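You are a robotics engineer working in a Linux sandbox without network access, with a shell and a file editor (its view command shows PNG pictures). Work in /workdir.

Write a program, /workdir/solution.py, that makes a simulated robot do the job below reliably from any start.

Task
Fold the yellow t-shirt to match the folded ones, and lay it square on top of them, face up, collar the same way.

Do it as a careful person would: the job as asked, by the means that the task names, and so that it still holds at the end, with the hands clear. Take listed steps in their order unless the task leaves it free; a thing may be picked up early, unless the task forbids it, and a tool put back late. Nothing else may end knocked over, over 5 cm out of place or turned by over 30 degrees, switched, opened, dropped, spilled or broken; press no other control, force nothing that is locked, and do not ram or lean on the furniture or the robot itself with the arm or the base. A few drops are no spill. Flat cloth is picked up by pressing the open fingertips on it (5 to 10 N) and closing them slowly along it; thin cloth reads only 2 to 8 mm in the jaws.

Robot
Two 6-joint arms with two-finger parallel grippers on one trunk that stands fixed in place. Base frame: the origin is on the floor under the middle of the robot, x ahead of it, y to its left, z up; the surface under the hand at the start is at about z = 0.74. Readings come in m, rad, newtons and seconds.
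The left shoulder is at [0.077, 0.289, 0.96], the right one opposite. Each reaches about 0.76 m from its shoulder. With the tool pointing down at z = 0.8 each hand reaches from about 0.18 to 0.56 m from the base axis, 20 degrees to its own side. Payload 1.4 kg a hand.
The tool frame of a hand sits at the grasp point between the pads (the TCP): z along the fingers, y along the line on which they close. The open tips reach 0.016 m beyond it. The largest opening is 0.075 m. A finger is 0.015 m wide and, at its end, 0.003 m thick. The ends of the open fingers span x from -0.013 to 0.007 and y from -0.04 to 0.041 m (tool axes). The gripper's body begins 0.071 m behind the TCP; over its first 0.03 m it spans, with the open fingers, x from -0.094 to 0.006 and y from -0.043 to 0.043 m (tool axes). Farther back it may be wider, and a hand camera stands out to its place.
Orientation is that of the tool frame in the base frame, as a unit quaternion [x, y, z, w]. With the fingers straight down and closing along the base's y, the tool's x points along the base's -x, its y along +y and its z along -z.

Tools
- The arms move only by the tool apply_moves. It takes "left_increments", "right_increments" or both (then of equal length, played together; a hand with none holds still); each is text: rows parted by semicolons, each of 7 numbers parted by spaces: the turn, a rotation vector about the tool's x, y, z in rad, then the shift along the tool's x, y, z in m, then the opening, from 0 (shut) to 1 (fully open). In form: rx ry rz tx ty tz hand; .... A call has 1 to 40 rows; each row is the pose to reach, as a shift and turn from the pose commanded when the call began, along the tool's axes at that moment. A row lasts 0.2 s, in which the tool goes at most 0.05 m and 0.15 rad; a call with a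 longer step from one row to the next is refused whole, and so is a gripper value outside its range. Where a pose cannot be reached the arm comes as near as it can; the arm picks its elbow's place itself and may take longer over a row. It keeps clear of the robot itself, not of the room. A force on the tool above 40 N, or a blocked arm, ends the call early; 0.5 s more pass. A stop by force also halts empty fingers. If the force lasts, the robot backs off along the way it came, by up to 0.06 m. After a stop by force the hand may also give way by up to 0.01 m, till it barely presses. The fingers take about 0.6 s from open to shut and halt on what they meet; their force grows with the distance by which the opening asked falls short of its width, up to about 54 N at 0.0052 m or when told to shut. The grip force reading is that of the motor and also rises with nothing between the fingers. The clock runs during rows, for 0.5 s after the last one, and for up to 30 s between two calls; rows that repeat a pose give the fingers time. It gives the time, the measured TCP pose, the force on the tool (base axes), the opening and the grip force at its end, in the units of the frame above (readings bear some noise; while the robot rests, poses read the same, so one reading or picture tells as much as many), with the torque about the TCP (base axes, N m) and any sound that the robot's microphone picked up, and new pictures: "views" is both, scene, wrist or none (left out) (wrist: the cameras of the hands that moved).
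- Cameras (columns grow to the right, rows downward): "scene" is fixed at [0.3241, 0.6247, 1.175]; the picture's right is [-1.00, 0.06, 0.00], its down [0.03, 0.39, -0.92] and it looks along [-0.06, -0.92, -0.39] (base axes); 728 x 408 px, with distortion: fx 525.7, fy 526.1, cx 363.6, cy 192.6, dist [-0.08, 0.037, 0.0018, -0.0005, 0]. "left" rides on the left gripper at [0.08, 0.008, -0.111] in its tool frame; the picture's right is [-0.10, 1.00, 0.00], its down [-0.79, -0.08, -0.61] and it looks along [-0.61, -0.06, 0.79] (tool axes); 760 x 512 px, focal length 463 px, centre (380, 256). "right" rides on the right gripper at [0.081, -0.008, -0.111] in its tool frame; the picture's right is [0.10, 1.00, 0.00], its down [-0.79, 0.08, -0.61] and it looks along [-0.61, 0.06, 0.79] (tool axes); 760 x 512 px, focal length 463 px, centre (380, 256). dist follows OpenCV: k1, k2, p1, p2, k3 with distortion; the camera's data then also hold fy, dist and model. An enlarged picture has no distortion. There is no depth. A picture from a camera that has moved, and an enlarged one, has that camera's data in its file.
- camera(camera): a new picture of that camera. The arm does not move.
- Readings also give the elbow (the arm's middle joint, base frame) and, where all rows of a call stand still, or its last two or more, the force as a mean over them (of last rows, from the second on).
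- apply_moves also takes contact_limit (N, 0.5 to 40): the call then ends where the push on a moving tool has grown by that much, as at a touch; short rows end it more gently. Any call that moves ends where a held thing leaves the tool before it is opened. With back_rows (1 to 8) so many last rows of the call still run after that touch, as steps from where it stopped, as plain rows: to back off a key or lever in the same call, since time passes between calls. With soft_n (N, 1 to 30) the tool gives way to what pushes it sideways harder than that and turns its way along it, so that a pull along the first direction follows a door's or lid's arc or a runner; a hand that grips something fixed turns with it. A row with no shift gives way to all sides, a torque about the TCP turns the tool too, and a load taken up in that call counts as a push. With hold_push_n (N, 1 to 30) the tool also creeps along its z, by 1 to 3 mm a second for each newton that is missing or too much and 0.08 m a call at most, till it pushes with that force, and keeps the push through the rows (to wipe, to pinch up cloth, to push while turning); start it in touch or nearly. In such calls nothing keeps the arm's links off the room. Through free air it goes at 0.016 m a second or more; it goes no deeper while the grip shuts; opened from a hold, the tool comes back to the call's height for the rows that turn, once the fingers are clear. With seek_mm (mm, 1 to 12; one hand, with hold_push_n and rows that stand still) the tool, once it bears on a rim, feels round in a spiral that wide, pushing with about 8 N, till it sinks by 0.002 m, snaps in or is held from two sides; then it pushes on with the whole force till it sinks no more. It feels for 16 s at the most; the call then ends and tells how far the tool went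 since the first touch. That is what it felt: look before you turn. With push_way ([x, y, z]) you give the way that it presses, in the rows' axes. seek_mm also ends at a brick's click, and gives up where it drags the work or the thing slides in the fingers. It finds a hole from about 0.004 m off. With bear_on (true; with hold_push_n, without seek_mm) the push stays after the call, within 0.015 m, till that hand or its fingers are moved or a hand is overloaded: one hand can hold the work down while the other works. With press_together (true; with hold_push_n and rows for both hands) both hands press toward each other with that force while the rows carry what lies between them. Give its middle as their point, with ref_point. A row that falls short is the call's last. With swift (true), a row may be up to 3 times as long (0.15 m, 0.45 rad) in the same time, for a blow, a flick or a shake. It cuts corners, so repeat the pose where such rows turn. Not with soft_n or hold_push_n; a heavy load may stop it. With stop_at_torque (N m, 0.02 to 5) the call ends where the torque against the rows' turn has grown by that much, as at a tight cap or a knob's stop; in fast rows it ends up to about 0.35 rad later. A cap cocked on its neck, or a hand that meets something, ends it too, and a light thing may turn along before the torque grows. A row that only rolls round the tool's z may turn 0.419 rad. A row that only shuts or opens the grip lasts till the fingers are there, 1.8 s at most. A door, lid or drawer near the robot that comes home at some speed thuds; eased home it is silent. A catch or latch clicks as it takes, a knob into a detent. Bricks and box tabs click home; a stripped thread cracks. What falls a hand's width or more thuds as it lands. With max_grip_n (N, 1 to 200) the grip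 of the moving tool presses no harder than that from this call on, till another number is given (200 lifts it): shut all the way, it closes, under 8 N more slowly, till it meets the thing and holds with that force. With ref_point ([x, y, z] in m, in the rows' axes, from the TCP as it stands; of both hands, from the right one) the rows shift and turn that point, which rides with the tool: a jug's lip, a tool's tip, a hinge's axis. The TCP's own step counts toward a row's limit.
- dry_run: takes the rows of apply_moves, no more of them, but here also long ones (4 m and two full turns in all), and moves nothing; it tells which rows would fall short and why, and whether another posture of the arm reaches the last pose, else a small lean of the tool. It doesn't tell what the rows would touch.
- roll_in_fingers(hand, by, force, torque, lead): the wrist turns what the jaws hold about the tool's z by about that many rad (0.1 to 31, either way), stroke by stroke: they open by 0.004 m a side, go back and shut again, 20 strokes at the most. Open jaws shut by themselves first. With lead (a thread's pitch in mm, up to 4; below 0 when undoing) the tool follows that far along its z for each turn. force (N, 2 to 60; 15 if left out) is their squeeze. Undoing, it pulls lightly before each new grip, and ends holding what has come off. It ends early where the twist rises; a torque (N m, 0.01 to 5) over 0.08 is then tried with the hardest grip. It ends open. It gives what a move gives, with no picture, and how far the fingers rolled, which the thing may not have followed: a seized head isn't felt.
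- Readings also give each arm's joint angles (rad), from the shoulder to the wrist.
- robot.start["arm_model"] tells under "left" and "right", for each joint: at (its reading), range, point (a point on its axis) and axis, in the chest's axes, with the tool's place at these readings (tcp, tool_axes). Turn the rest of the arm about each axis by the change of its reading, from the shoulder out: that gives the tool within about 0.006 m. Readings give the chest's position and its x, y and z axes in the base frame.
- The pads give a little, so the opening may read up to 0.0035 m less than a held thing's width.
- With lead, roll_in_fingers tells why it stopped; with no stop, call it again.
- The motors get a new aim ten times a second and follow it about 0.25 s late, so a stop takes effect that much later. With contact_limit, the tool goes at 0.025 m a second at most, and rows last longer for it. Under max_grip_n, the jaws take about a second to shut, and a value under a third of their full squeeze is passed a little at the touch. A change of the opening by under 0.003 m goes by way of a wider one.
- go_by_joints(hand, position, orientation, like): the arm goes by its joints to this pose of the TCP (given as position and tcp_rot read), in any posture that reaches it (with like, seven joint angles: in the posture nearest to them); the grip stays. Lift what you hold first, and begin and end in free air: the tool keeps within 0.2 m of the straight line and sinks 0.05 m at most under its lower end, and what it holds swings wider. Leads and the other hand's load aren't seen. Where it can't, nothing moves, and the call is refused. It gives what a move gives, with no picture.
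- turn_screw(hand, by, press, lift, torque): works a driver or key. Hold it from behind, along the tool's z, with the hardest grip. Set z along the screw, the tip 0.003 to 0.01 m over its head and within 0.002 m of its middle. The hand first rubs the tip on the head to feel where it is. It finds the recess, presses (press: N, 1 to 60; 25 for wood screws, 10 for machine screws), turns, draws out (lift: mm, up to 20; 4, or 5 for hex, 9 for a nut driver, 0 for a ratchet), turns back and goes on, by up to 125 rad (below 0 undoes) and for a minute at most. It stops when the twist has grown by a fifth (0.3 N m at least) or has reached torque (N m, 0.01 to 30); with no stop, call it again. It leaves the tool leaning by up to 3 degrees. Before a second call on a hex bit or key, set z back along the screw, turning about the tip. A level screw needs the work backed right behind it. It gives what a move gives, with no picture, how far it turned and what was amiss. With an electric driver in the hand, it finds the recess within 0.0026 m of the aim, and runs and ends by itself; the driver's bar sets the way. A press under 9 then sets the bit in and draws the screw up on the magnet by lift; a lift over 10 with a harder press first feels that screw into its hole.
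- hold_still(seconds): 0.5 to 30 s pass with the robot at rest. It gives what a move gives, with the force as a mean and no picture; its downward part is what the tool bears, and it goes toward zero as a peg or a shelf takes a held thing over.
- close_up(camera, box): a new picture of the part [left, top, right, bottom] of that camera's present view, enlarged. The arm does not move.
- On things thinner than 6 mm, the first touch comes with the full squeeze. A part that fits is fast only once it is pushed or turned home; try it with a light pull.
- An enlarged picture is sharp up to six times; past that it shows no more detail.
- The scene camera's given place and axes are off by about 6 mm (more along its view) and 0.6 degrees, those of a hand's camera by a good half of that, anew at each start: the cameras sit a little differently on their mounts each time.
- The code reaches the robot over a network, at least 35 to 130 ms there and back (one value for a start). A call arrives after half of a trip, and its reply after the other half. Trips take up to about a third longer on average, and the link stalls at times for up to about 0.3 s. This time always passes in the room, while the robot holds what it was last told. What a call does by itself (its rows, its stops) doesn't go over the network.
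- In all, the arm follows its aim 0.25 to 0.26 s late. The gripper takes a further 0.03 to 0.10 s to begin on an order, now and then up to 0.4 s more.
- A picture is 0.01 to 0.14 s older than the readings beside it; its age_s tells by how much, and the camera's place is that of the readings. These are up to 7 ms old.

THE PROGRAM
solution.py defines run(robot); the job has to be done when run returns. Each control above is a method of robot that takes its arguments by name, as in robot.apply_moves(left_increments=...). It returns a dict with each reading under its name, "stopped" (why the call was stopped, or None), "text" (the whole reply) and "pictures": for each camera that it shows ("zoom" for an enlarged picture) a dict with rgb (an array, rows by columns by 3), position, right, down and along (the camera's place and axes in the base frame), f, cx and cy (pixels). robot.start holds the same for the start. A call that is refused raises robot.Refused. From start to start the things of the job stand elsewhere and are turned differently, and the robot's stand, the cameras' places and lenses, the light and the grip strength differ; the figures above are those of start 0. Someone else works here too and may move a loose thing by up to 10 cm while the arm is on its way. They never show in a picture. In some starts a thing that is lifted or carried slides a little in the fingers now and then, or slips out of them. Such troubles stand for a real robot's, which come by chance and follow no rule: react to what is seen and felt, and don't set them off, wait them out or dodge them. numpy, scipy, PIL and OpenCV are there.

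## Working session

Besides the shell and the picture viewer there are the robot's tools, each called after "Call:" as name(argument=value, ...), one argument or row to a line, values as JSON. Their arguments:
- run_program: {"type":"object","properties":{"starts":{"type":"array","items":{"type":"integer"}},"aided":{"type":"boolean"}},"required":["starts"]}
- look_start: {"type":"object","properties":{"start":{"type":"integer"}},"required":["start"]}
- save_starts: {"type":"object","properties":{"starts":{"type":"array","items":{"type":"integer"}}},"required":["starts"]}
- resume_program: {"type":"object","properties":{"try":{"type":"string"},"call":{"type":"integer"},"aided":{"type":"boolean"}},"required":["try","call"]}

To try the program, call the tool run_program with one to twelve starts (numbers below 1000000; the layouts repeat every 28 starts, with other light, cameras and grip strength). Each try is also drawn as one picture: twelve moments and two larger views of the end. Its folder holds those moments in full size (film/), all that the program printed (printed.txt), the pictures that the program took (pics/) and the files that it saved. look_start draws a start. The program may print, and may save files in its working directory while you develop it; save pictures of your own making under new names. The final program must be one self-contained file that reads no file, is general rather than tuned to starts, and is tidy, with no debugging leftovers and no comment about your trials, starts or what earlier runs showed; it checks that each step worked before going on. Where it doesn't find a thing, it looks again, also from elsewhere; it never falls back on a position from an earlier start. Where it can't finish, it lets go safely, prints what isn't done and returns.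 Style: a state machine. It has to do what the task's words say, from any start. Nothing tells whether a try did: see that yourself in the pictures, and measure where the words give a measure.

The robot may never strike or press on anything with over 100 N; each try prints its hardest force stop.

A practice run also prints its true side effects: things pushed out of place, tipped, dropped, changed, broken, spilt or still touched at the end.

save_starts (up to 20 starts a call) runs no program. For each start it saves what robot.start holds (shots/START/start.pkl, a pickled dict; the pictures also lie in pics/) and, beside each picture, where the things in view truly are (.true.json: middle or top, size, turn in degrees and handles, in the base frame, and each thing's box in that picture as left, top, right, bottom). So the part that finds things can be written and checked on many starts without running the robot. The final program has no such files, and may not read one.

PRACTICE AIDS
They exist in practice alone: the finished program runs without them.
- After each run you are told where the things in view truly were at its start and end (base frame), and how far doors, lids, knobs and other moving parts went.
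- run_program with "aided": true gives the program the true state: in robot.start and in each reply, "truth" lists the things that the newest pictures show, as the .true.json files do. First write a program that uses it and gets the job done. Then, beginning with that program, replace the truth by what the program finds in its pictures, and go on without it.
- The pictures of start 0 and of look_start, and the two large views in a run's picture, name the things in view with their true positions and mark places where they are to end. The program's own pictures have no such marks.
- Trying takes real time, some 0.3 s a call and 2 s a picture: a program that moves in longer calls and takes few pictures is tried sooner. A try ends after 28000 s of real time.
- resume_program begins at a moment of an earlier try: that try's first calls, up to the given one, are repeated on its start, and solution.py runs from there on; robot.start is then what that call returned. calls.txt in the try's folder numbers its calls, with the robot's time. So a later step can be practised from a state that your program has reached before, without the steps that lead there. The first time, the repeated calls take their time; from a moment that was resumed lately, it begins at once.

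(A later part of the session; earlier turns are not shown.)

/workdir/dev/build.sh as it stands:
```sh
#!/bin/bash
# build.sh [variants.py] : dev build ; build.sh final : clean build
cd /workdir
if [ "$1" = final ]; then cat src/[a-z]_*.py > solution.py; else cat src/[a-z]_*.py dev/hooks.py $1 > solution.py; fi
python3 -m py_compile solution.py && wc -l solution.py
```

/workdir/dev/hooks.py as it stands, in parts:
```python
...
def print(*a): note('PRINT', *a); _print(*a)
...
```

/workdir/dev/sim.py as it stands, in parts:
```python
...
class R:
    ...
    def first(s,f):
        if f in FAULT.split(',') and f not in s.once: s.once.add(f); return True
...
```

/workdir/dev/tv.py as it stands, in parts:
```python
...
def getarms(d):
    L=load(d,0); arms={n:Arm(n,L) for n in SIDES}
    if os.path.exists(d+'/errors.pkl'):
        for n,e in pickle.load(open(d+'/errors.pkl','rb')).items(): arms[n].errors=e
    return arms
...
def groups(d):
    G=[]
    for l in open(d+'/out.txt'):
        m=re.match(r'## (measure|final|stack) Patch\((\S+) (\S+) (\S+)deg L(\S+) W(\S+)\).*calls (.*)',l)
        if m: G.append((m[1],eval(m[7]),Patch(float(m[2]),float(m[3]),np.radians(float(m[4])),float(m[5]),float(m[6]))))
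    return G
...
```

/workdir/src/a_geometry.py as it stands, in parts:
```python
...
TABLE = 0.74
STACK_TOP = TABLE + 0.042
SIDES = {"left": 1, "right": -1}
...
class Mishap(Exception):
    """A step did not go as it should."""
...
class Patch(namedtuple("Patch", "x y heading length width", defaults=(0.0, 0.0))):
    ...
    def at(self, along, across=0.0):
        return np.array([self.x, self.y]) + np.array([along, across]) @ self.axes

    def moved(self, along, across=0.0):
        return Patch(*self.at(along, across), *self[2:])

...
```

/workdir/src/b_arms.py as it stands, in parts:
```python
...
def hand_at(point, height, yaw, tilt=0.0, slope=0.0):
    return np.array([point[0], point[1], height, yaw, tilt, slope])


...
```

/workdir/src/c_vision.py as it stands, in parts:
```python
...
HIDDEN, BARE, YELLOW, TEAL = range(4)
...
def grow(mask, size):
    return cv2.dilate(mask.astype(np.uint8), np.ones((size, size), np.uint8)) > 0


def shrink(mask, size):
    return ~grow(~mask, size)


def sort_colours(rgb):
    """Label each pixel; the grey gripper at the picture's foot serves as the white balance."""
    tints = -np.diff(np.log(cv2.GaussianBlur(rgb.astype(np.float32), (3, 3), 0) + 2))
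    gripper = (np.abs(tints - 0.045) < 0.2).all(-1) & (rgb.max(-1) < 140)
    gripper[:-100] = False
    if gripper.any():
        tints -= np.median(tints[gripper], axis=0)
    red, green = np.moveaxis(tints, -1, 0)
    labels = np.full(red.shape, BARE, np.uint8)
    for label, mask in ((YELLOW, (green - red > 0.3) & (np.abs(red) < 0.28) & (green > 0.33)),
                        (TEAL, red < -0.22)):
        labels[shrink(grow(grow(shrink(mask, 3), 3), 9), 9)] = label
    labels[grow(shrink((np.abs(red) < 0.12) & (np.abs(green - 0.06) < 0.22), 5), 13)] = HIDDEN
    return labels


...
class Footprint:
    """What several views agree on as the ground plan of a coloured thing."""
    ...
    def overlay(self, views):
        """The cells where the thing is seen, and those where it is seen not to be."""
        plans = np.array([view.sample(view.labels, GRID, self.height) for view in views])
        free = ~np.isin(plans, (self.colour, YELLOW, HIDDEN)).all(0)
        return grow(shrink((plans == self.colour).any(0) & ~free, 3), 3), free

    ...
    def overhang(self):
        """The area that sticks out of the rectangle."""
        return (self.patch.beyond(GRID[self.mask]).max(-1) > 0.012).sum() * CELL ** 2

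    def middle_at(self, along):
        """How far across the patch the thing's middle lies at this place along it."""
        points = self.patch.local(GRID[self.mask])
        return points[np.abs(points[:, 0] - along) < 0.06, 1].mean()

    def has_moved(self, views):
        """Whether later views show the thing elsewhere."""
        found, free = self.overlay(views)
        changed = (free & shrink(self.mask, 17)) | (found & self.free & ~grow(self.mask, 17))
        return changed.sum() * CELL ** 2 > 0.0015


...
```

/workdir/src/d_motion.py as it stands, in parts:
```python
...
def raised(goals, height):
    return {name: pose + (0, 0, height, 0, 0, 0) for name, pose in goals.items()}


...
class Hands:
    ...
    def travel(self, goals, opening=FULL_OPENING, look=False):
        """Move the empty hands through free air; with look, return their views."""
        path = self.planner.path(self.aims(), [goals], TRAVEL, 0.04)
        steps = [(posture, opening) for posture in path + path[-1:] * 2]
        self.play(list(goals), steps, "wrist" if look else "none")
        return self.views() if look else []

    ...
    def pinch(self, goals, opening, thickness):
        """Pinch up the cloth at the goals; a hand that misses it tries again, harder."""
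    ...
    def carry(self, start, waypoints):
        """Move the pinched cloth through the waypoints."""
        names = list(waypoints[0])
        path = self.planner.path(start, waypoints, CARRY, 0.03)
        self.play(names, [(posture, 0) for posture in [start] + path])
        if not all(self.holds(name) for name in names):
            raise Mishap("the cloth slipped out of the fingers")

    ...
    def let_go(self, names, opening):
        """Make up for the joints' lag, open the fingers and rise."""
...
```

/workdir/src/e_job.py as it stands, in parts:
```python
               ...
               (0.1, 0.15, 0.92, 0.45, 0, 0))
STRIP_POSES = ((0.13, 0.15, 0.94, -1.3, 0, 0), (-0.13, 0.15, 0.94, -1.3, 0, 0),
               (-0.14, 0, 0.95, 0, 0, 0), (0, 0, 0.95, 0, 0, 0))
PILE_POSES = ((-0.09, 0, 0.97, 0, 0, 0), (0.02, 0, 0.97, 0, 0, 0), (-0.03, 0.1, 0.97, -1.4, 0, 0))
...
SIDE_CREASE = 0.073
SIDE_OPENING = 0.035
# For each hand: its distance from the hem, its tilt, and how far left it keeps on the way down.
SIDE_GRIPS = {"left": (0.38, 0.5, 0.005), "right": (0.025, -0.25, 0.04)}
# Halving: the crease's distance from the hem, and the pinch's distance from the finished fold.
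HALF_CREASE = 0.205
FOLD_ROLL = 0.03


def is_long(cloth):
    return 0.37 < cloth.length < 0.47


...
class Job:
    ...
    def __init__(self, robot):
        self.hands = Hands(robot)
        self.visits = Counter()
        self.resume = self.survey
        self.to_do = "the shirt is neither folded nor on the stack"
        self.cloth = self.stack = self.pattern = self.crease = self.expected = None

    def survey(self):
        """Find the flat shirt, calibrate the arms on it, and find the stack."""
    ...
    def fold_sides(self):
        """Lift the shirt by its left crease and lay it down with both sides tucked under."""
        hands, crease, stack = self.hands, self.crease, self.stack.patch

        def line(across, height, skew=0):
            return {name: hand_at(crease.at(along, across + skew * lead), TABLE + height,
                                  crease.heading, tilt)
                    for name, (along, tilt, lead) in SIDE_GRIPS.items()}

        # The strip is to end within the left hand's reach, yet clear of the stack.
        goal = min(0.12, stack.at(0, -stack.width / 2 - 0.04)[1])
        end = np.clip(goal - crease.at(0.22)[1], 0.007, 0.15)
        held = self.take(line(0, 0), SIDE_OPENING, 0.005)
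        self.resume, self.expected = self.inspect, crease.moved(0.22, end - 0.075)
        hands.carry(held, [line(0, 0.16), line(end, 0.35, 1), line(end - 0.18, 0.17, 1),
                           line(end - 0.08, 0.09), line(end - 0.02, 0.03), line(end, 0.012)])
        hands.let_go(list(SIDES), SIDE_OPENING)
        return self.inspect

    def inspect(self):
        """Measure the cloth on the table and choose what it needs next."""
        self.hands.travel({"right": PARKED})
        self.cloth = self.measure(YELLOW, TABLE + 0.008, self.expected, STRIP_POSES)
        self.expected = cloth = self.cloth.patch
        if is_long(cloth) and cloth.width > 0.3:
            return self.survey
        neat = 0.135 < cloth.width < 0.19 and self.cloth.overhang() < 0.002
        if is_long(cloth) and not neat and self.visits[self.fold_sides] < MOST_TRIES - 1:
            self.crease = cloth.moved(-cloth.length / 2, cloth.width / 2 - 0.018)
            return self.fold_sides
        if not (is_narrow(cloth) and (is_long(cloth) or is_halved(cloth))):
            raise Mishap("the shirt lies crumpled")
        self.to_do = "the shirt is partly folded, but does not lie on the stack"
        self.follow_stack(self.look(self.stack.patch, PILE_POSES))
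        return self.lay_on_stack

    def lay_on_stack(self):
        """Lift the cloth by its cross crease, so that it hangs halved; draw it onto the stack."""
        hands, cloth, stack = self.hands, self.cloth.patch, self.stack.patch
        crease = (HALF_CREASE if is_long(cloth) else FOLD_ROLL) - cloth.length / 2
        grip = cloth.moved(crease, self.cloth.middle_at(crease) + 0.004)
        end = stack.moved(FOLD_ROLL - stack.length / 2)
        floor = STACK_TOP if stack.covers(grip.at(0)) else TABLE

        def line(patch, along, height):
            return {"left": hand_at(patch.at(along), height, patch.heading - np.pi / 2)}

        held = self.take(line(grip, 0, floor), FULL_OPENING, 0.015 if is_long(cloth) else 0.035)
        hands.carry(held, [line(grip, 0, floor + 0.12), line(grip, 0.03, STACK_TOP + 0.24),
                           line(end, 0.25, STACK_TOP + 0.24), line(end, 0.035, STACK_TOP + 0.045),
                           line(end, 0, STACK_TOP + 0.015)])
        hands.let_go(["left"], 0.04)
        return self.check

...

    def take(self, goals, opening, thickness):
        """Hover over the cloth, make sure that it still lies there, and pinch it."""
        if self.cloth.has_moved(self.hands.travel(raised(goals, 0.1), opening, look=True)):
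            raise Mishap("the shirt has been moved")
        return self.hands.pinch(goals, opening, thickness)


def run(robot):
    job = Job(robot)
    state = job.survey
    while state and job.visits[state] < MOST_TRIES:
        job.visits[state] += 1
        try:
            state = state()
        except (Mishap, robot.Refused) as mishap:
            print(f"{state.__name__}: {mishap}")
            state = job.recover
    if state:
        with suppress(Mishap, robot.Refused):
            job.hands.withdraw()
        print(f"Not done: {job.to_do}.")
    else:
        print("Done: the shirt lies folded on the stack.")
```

```bash
cd /workdir && python3 - <<'EOF'
p='src/c_vision.py'; s=open(p).read()
s=s.replace('''    labels[grow(shrink((np.abs(red) < 0.12) & (np.abs(green - 0.06) < 0.22), 5), 13)] = HIDDEN
''','''    grey = (np.abs(red) < 0.105 + 0.13 * green) & (np.abs(green - 0.15) < 0.31)
    labels[grow(shrink(grey, 5), 13)] = HIDDEN
''')
open(p,'w').write(s)
p='src/e_job.py'; s=open(p).read()
s=s.replace("(-0.13, 0.15, 0.94, -1.3, 0, 0),\n               (-0.14","(-0.18, 0.15, 0.95, -1.4, 0, 0),\n               (-0.14")
s=s.replace("STRIP_POSES = ((0.13, 0.15, 0.94, -1.3, 0, 0),","STRIP_POSES = ((0.1, 0.15, 0.95, -1.3, 0, 0),")
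a=s.index('        def line(across, height, skew=0):'); b=s.index('        hands.let_go(list(SIDES)')
s=s[:a]+'''        def line(ahead, across, height, skew=0):
            return {name: hand_at(crease.at(ahead + along, across + skew * lead), TABLE + height,
                                  crease.heading, tilt)
                    for name, (along, tilt, lead) in SIDE_GRIPS.items()}

        # The hanging hem keeps off the robot's platform. The strip is to end within the left
        # hand's reach, yet clear of the stack.
        ahead = max(0, NEAREST_HEM - crease.x)
        goal = min(0.12, stack.at(0, -stack.width / 2 - 0.04)[1])
        end = np.clip(goal - crease.at(0.22)[1], 0.007, 0.15)
        held = self.take(line(0, 0, 0), SIDE_OPENING, 0.005)
        self.resume, self.expected = self.inspect, crease.moved(ahead + 0.22, end - 0.075)
        hands.carry(held, [line(ahead / 2, 0, 0.16), line(ahead, end, 0.35, 1),
                           line(ahead, end - 0.18, 0.17, 1), line(ahead, end - 0.08, 0.09),
                           line(ahead, end - 0.02, 0.03), line(ahead, end, 0.012)])
'''+s[b:]
s=s.replace("SIDE_OPENING = 0.035\n","SIDE_OPENING = 0.035\nNEAREST_HEM = 0.22\n")
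s=s.replace("self.cloth.overhang() < 0.002","self.cloth.overhang() < 0.0004")
s=s.replace('''        crease = (HALF_CREASE if is_long(cloth) else FOLD_ROLL) - cloth.length / 2
        grip = cloth.moved(crease, self.cloth.middle_at(crease) + 0.004)
        end = stack.moved(FOLD_ROLL - stack.length / 2)
''','''        crease, roll, thickness = STRIP_GRIP if is_long(cloth) else PACKET_GRIP
        crease -= cloth.length / 2
        grip = cloth.moved(crease, self.cloth.middle_at(crease) + 0.004)
        end = stack.moved(roll - stack.length / 2)
''')
s=s.replace("FULL_OPENING, 0.015 if is_long(cloth) else 0.035)","FULL_OPENING, thickness)")
s=s.replace('''# Halving: the crease's distance from the hem, and the pinch's distance from the finished fold.
HALF_CREASE = 0.205
FOLD_ROLL = 0.03
''','''# Laying on the stack: how far from its near end the cloth is pinched, how far from the stack's
# near edge it is let go, and how thick it is.
STRIP_GRIP = (0.205, 0.03, 0.015)
PACKET_GRIP = (0.03, 0.056, 0.035)
''')
a=s.index('    def take(self'); b=s.index('def run(robot)')
s=s[:a]+'''    def take(self, goals, opening, thickness):
        """Hover over the cloth and pinch it; if it seems moved, it is measured anew first."""
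        views = self.hands.travel(raised(goals, 0.1), opening, look=True)
        place = self.cloth.patch.at(0)
        if self.cloth.has_moved(views) and np.linalg.norm(place - self.doubted) > 0.01:
            self.doubted = place
            raise Mishap("the shirt seems to have been moved")
        return self.hands.pinch(goals, opening, thickness)


'''+s[b:]
s=s.replace('''self.crease = self.expected = None
''','''self.crease = self.expected = None
        self.doubted = np.zeros(2)
''')
open(p,'w').write(s)
EOF
cat > dev/q14.py <<'EOF'
import sys
sys.argv=sys.argv[:1]
exec(open('/workdir/dev/tv.py').read().split("if __name__")[0])
for d in sorted(glob.glob('/workdir/runs/017_*')):
    arms=getarms(d); f=Footprint(views(d,range(6),arms),YELLOW,TABLE+0.003); found,free=f.overlay(views(d,[9],arms))
    o=[d[-4:],'%.1f'%((free&shrink(f.mask,17)).sum()*0.04)]
    for kind,ns,p in groups(d)[:3]:
        g=Footprint(views(d,ns,arms),*{'stack':(TEAL,STACK_TOP-0.008),'measure':(YELLOW,TABLE+0.008),'final':(YELLOW,STACK_TOP+0.012)}[kind],p.heading if kind!='final' else S.heading)
        if kind=='stack': S=p
        o.append('%s %s L%.0f/%.0f W%.0f/%.0f'%(kind,g.whole,g.patch.length*1000,p.length*1000,g.patch.width*1000,p.width*1000))
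    print(*o)
EOF
export OMP_NUM_THREADS=1; python3 dev/q14.py & (for f in move0 move1 move2 move3 move4 miss never wide off slip; do echo "== $f"; F=$f python3 dev/sim.py 15 2>&1 | cut -c1-330; done > /tmp/f.txt); wait; cat /tmp/f.txt
```

```text
2016 0.0 stack True L206/206 W169/170 measure True L419/419 W160/160 final True L210/210 W175/175
2017 0.0 stack True L208/208 W170/170 measure True L424/424 W156/156 final True L204/204 W174/174
2019 0.0 stack True L204/204 W170/170 measure True L426/426 W158/158 final True L208/208 W175/175
2020 0.0 stack True L203/203 W172/172 measure True L418/419 W166/166 final True L206/206 W171/171
2023 0.0 stack True L206/206 W170/170 measure True L425/425 W160/160 final True L208/208 W164/164
2026 0.1 stack True L206/208 W171/170 stack True L206/207 W171/171 stack True L207/207 W171/171
2030 0.0 stack True L205/206 W171/170 stack True L204/205 W170/171 stack True L204/204 W170/171
2031 0.0 stack True L206/205 W171/171 measure True L420/420 W161/161 final True L202/202 W181/181
2033 0.0 stack True L207/207 W172/172 measure True L423/423 W162/162 final True L205/205 W162/162
2036 0.0 stack True L204/205 W171/173 stack True L204/204 W171/171 stack True L204/203 W172/172
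2040 0.0 stack True L202/201 W171/170 stack True L202/202 W171/171 stack True L202/202 W171/171
2041 0.0 stack True L205/205 W171/170 stack True L204/205 W171/170 stack True L205/205 W171/170
== move0
survey: the shirt's outline does not fit
Done: the shirt lies folded on the stack.
15 46s calls 41 rows 347 survey recover survey fold_sides inspect lay_on_stack check off [ 0.007 -0.   ] 
    fold_sides/carry c1 p0 a43 j9
== move1
fold_sides: the shirt seems to have been moved
Done: the shirt lies folded on the stack.
15 42s calls 45 rows 403 survey fold_sides recover survey fold_sides inspect lay_on_stack check off [ 0.007 -0.   ] 
    fold_sides/take/pinch/press_and_close c5 p2 a13 j12; fold_sides/carry c0 p0 a34 j9
== move2
lay_on_stack: the shirt seems to have been moved
Done: the shirt lies folded on the stack.
15 37s calls 43 rows 363 survey fold_sides inspect lay_on_stack recover inspect lay_on_stack check off [ 0.007 -0.001] 
    fold_sides/carry c0 p0 a34 j10; lay_on_stack/carry c0 p0 a38 j29
== move3
Not done: the folded shirt does not lie square on the stack.
15 47s calls 63 rows 540 survey fold_sides inspect lay_on_stack check lay_on_stack check lay_on_stack check lay_on_stack check off [ 0.033 -0.002] 
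    fold_sides/carry c0 p0 a34 j10
== move4
Done: the shirt lies folded on the stack.
15 34s calls 35 rows 316 survey fold_sides inspect lay_on_stack check off [ 0.007 -0.001] 
    fold_sides/carry c0 p0 a34 j10
== miss
Done: the shirt lies folded on the stack.
15 31s calls 34 rows 289 survey fold_sides inspect lay_on_stack check off [ 0.007 -0.001] 
    fold_sides/take/pinch/press_and_close c11 p2 a12 j19; fold_sides/take/pinch/press_and_close c9 p3 a8 j7; fold_sides/carry c0 p0 a34 j9
== never
fold_sides: the fingers do not catch the cloth
fold_sides: the fingers do not catch the cloth
fold_sides: the fingers do not catch the cloth
fold_sides: the fingers do not catch the cloth
Not done: the shirt is neither folded nor on the stack.
15 73s calls 103 rows 517 survey fold_sides recover survey fold_sides recover survey fold_sides recover survey fold_sides recover off [-0.286 -0.288] 
    fold_sides/take/pinch/press_and_close c11 p2 a12 j19; fold_sides/take/pinch/press_and_close c9 p3 a8 j7; fold_sides/take/pinch/press_and_close c14 p2 a12 j15; fold_sides/take/pinch/press_and_close c9 p3 a8 j7; recover/withdraw/carry c33 p0 a20 j20; fold_sides/take/pinch/press_and_close c11 p2 a12 j19; fold_sides/take/pinch/p
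== wide
Done: the shirt lies folded on the stack.
15 42s calls 42 rows 383 survey fold_sides inspect fold_sides inspect lay_on_stack check off [ 0.007 -0.001] 
    fold_sides/carry c0 p0 a34 j10; fold_sides/carry c0 p0 a33 j10
== off
Not done: the folded shirt does not lie square on the stack.
15 49s calls 60 rows 509 survey fold_sides inspect lay_on_stack check lay_on_stack check lay_on_stack check lay_on_stack check off [ 0.033 -0.001] 
    fold_sides/carry c0 p0 a34 j10
== slip
lay_on_stack: slipped
Not done: the folded shirt does not lie square on the stack.
15 50s calls 66 rows 552 survey fold_sides inspect lay_on_stack recover inspect lay_on_stack check lay_on_stack check lay_on_stack check off [ 0.033 -0.001] 
    fold_sides/carry c0 p0 a34 j10
```

```bash
cd /workdir && cat > dev/v18.py <<'EOF'
def variant(s):
    global NEAREST_HEM
    if s >= 2128: NEAREST_HEM = 0.0
EOF
dev/build.sh dev/v18.py; python3 -c "print([2044+l for l in (15,26,11,12,21,22,10,25)],[2072+15],[2128+15,2156+15,2128+26])"
```

```text
929 solution.py
[2059, 2070, 2055, 2056, 2065, 2066, 2054, 2069] [2087] [2143, 2171, 2154]
```

Call:
run_program(
  starts=[2059,2070,2055,2056,2065,2066,2054,2069,2087,2143,2171,2154],
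  aided=true,
)

```text
start 2059: the program ran to its end; ended at 159 s after 89 calls; force stops 0; side effects: none; picture: runs/018_start2059/film.png
truly, at the start (base frame, m): yellow t-shirt middle [0.41, 0.037, 0.742]; folded teal t-shirt middle [0.33, 0.395, 0.771], turned -67.0 degrees; folded orange t-shirt middle [0.338, 0.402, 0.75], turned -70.0 degrees
truly, at the end (base frame, m): yellow t-shirt middle [0.323, 0.4, 0.798]; folded teal t-shirt middle [0.33, 0.395, 0.771], turned -67.0 degrees; folded orange t-shirt middle [0.338, 0.402, 0.75], turned -70.0 degrees
fold_sides: the cloth slipped out of the fingers
Done: the shirt lies folded on the stack.

start 2070: the program ran to its end; ended at 116 s after 64 calls; force stops 0; side effects: none; picture: runs/018_start2070/film.png
truly, at the start (base frame, m): yellow t-shirt middle [0.411, -0.008, 0.742]; folded teal t-shirt middle [0.335, 0.412, 0.771], turned -97.0 degrees; folded orange t-shirt middle [0.345, 0.408, 0.75], turned -99.0 degrees
truly, at the end (base frame, m): yellow t-shirt middle [0.33, 0.401, 0.8]; folded teal t-shirt middle [0.335, 0.412, 0.771], turned -97.0 degrees; folded orange t-shirt middle [0.345, 0.408, 0.75], turned -100.0 degrees
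Done: the shirt lies folded on the stack.

start 2055: the program ran to its end; ended at 119 s after 62 calls; force stops 0; side effects: none; picture: runs/018_start2055/film.png
truly, at the start (base frame, m): yellow t-shirt middle [0.412, -0.071, 0.742]; folded teal t-shirt middle [0.384, 0.302, 0.771], turned -100.0 degrees; folded orange t-shirt middle [0.394, 0.3, 0.75], turned -102.0 degrees
truly, at the end (base frame, m): yellow t-shirt middle [0.375, 0.3, 0.799]; folded teal t-shirt middle [0.384, 0.302, 0.771], turned -100.0 degrees; folded orange t-shirt middle [0.394, 0.3, 0.75], turned -102.0 degrees; door lever middle [0.722, 0.661, 1.021], turned to -0.0 degrees (shut 0.0, open 40.0)
truly, parts that move: door lever turns from 0 (shut) to 40 (open) degrees: -0 at the start, -0 to -0 on the way, -0 at the end
Done: the shirt lies folded on the stack.

start 2056: the program ran to its end; ended at 113 s after 62 calls; force stops 0; side effects: none; picture: runs/018_start2056/film.png
truly, at the start (base frame, m): yellow t-shirt middle [0.418, -0.025, 0.742]; folded teal t-shirt middle [0.397, 0.341, 0.771], turned -77.0 degrees; folded orange t-shirt middle [0.407, 0.353, 0.75], turned -79.0 degrees
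truly, at the end (base frame, m): yellow t-shirt middle [0.389, 0.341, 0.8]; folded teal t-shirt middle [0.397, 0.341, 0.771], turned -77.0 degrees; folded orange t-shirt middle [0.407, 0.353, 0.75], turned -79.0 degrees
Done: the shirt lies folded on the stack.

start 2065: the program ran to its end; ended at 116 s after 62 calls; force stops 0; side effects: none; picture: runs/018_start2065/film.png
truly, at the start (base frame, m): yellow t-shirt middle [0.419, -0.007, 0.742]; folded teal t-shirt middle [0.35, 0.392, 0.771], turned -77.0 degrees; folded orange t-shirt middle [0.36, 0.404, 0.75], turned -79.0 degrees
truly, at the end (base frame, m): yellow t-shirt middle [0.337, 0.393, 0.799]; folded teal t-shirt middle [0.35, 0.392, 0.771], turned -77.0 degrees; folded orange t-shirt middle [0.36, 0.404, 0.75], turned -79.0 degrees
Done: the shirt lies folded on the stack.

start 2066: the program ran to its end; ended at 118 s after 66 calls; force stops 0; side effects: none; picture: runs/018_start2066/film.png
truly, at the start (base frame, m): yellow t-shirt middle [0.419, -0.009, 0.742]; folded teal t-shirt middle [0.34, 0.403, 0.771], turned -74.0 degrees; folded orange t-shirt middle [0.349, 0.415, 0.75], turned -77.0 degrees
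truly, at the end (base frame, m): yellow t-shirt middle [0.333, 0.402, 0.799]; folded teal t-shirt middle [0.34, 0.403, 0.771], turned -74.0 degrees; folded orange t-shirt middle [0.349, 0.415, 0.75], turned -77.0 degrees
Done: the shirt lies folded on the stack.

start 2054: the program ran to its end; ended at 114 s after 62 calls; force stops 0; side effects: none; picture: runs/018_start2054/film.png
truly, at the start (base frame, m): yellow t-shirt middle [0.451, 0.027, 0.742]; folded teal t-shirt middle [0.291, 0.37, 0.771], turned -76.0 degrees; folded orange t-shirt middle [0.301, 0.382, 0.75], turned -79.0 degrees
truly, at the end (base frame, m): yellow t-shirt middle [0.296, 0.369, 0.798]; folded teal t-shirt middle [0.291, 0.37, 0.771], turned -76.0 degrees; folded orange t-shirt middle [0.301, 0.382, 0.75], turned -79.0 degrees
Done: the shirt lies folded on the stack.

start 2069: the program ran to its end; ended at 115 s after 64 calls; force stops 0; side effects: none; picture: runs/018_start2069/film.png
truly, at the start (base frame, m): yellow t-shirt middle [0.489, -0.113, 0.742]; folded teal t-shirt middle [0.387, 0.331, 0.771], turned -92.0 degrees; folded orange t-shirt middle [0.397, 0.332, 0.75], turned -95.0 degrees
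truly, at the end (base frame, m): yellow t-shirt middle [0.379, 0.327, 0.796]; folded teal t-shirt middle [0.387, 0.331, 0.771], turned -92.0 degrees; folded orange t-shirt middle [0.397, 0.332, 0.75], turned -95.0 degrees
Done: the shirt lies folded on the stack.

start 2087: the program ran to its end; ended at 160 s after 86 calls; force stops 0; side effects: none; picture: runs/018_start2087/film.png
truly, at the start (base frame, m): yellow t-shirt middle [0.41, 0.037, 0.742]; folded teal t-shirt middle [0.33, 0.395, 0.771], turned -67.0 degrees; folded orange t-shirt middle [0.338, 0.402, 0.75], turned -70.0 degrees
truly, at the end (base frame, m): yellow t-shirt middle [0.321, 0.4, 0.798]; folded teal t-shirt middle [0.33, 0.395, 0.771], turned -67.0 degrees; folded orange t-shirt middle [0.338, 0.402, 0.75], turned -70.0 degrees
Done: the shirt lies folded on the stack.

start 2143: the program ran to its end; ended at 121 s after 62 calls; force stops 0; side effects: none; picture: runs/018_start2143/film.png
truly, at the start (base frame, m): yellow t-shirt middle [0.41, 0.037, 0.742]; folded teal t-shirt middle [0.33, 0.395, 0.771], turned -67.0 degrees; folded orange t-shirt middle [0.338, 0.402, 0.75], turned -70.0 degrees
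truly, at the end (base frame, m): yellow t-shirt middle [0.325, 0.395, 0.797]; folded teal t-shirt middle [0.33, 0.395, 0.771], turned -67.0 degrees; folded orange t-shirt middle [0.338, 0.402, 0.75], turned -70.0 degrees
Done: the shirt lies folded on the stack.

start 2171: the program ran to its end; ended at 121 s after 64 calls; force stops 0; side effects: none; picture: runs/018_start2171/film.png
truly, at the start (base frame, m): yellow t-shirt middle [0.41, 0.037, 0.742]; folded teal t-shirt middle [0.33, 0.395, 0.771], turned -67.0 degrees; folded orange t-shirt middle [0.338, 0.402, 0.75], turned -70.0 degrees
truly, at the end (base frame, m): yellow t-shirt middle [0.321, 0.394, 0.799]; folded teal t-shirt middle [0.33, 0.395, 0.771], turned -67.0 degrees; folded orange t-shirt middle [0.338, 0.402, 0.75], turned -70.0 degrees
Done: the shirt lies folded on the stack.

start 2154: the program ran to its end; ended at 201 s after 108 calls; force stops 0; side effects: none; picture: runs/018_start2154/film.png
truly, at the start (base frame, m): yellow t-shirt middle [0.411, -0.008, 0.742]; folded teal t-shirt middle [0.335, 0.412, 0.771], turned -97.0 degrees; folded orange t-shirt middle [0.345, 0.408, 0.75], turned -99.0 degrees
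truly, at the end (base frame, m): yellow t-shirt middle [0.339, 0.412, 0.8]; folded teal t-shirt middle [0.335, 0.412, 0.771], turned -97.0 degrees; folded orange t-shirt middle [0.345, 0.408, 0.75], turned -100.0 degrees
Done: the shirt lies folded on the stack.
```

```bash
cd /workdir; grep -H "PRINT\|likeness\|## measure\|## final\|DRY\|TEXT" runs/018_*/out.txt | cut -c14-150; python3 dev/tv.py 018 2059 2087 2154 2143 2171 2070 2054 2055 2056 2065 2066 2069
```

```text
t2054/out.txt:## measure Patch(0.434 0.047 6.7deg L0.424 W0.164) over 0.2 calls [16, 17, 18, 19]
t2054/out.txt:## final Patch(0.016 -0.003 4.4deg L0.213 W0.184) over 3.7 calls [29, 30, 31]
t2054/out.txt:## likeness 0.7257
t2054/out.txt:## PRINT Done: the shirt lies folded on the stack.
t2055/out.txt:## measure Patch(0.421 0.055 2.5deg L0.412 W0.140) over 1.0 calls [16, 17, 18, 19]
t2055/out.txt:## final Patch(0.005 -0.004 1.6deg L0.202 W0.147) over 0.4 calls [29, 30, 31]
t2055/out.txt:## likeness 0.6668
t2055/out.txt:## PRINT Done: the shirt lies folded on the stack.
t2056/out.txt:## measure Patch(0.429 0.048 3.0deg L0.416 W0.151) over 0.0 calls [16, 17, 18, 19]
t2056/out.txt:## final Patch(0.006 0.002 2.2deg L0.209 W0.161) over 0.2 calls [29, 30, 31]
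t2056/out.txt:## likeness 0.7698
t2056/out.txt:## PRINT Done: the shirt lies folded on the stack.
t2059/out.txt:## PRINT fold_sides: the cloth slipped out of the fingers
t2059/out.txt:## measure Patch(0.442 0.053 3.3deg L0.421 W0.161) over 6.0 calls [20, 21, 22, 23]
t2059/out.txt:## measure Patch(0.444 0.049 3.3deg L0.411 W0.176) over 0.0 calls [31, 32, 33, 34]
t2059/out.txt:## final Patch(0.019 0.009 3.4deg L0.219 W0.189) over 2.6 calls [44, 45, 46]
t2059/out.txt:## likeness 0.6972
t2059/out.txt:## PRINT Done: the shirt lies folded on the stack.
t2065/out.txt:## measure Patch(0.428 0.046 -4.6deg L0.423 W0.161) over 0.0 calls [16, 17, 18, 19]
t2065/out.txt:## final Patch(0.002 0.003 0.6deg L0.207 W0.171) over 0.0 calls [29, 30, 31]
t2065/out.txt:## likeness 0.7511
t2065/out.txt:## PRINT Done: the shirt lies folded on the stack.
t2066/out.txt:## measure Patch(0.433 0.051 -1.7deg L0.419 W0.156) over 0.8 calls [17, 18, 19, 20]
t2066/out.txt:## final Patch(0.005 -0.001 1.0deg L0.204 W0.158) over 0.7 calls [31, 32, 33]
t2066/out.txt:## likeness 0.5748
t2066/out.txt:## PRINT Done: the shirt lies folded on the stack.
t2069/out.txt:## measure Patch(0.464 0.041 3.1deg L0.422 W0.165) over 0.1 calls [16, 17, 18, 19]
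t2069/out.txt:## final Patch(0.001 -0.009 -4.1deg L0.201 W0.179) over 0.4 calls [30, 31, 32]
t2069/out.txt:## likeness 0.5175
t2069/out.txt:## PRINT Done: the shirt lies folded on the stack.
t2070/out.txt:## measure Patch(0.432 0.050 3.9deg L0.420 W0.147) over 0.8 calls [16, 17, 18, 19]
t2070/out.txt:## final Patch(0.012 -0.012 -0.0deg L0.197 W0.154) over 0.2 calls [30, 31, 32]
t2070/out.txt:## likeness 0.7075
t2070/out.txt:## PRINT Done: the shirt lies folded on the stack.
t2087/out.txt:## measure Patch(0.439 0.045 -0.4deg L0.419 W0.169) over 4.4 calls [16, 17, 18, 19]
t2087/out.txt:## measure Patch(0.447 0.037 2.0deg L0.410 W0.187) over 1.9 calls [27, 28, 29, 30]
t2087/out.txt:## final Patch(0.020 0.009 0.9deg L0.214 W0.193) over 2.0 calls [41, 42, 43]
t2087/out.txt:## likeness 0.4382
t2087/out.txt:## PRINT Done: the shirt lies folded on the stack.
t2143/out.txt:## measure Patch(0.390 0.047 3.1deg L0.423 W0.160) over 0.1 calls [16, 17, 18, 19]
t2143/out.txt:## final Patch(0.010 0.003 3.5deg L0.210 W0.171) over 0.4 calls [29, 30, 31]
t2143/out.txt:## likeness 0.8224
t2143/out.txt:## PRINT Done: the shirt lies folded on the stack.
t2154/out.txt:## measure Patch(0.393 0.036 3.0deg L0.414 W0.163) over 4.3 calls [17, 18, 19, 20]
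t2154/out.txt:## measure Patch(0.392 0.034 1.9deg L0.412 W0.188) over 9.3 calls [28, 29, 30, 31]
t2154/out.txt:## measure Patch(0.392 0.032 0.1deg L0.409 W0.177) over 13.5 calls [39, 40, 41, 42]
t2154/out.txt:## final Patch(0.018 -0.006 -3.6deg L0.212 W0.174) over 0.0 calls [52, 53, 54]
t2154/out.txt:## likeness 0.4824
t2154/out.txt:## PRINT Done: the shirt lies folded on the stack.
t2171/out.txt:## measure Patch(0.392 0.046 4.0deg L0.423 W0.163) over 0.1 calls [16, 17, 18, 19]
t2171/out.txt:## final Patch(0.005 0.001 -1.1deg L0.205 W0.171) over 0.0 calls [30, 31, 32]
t2171/out.txt:## likeness 0.7274
t2171/out.txt:## PRINT Done: the shirt lies folded on the stack.
```

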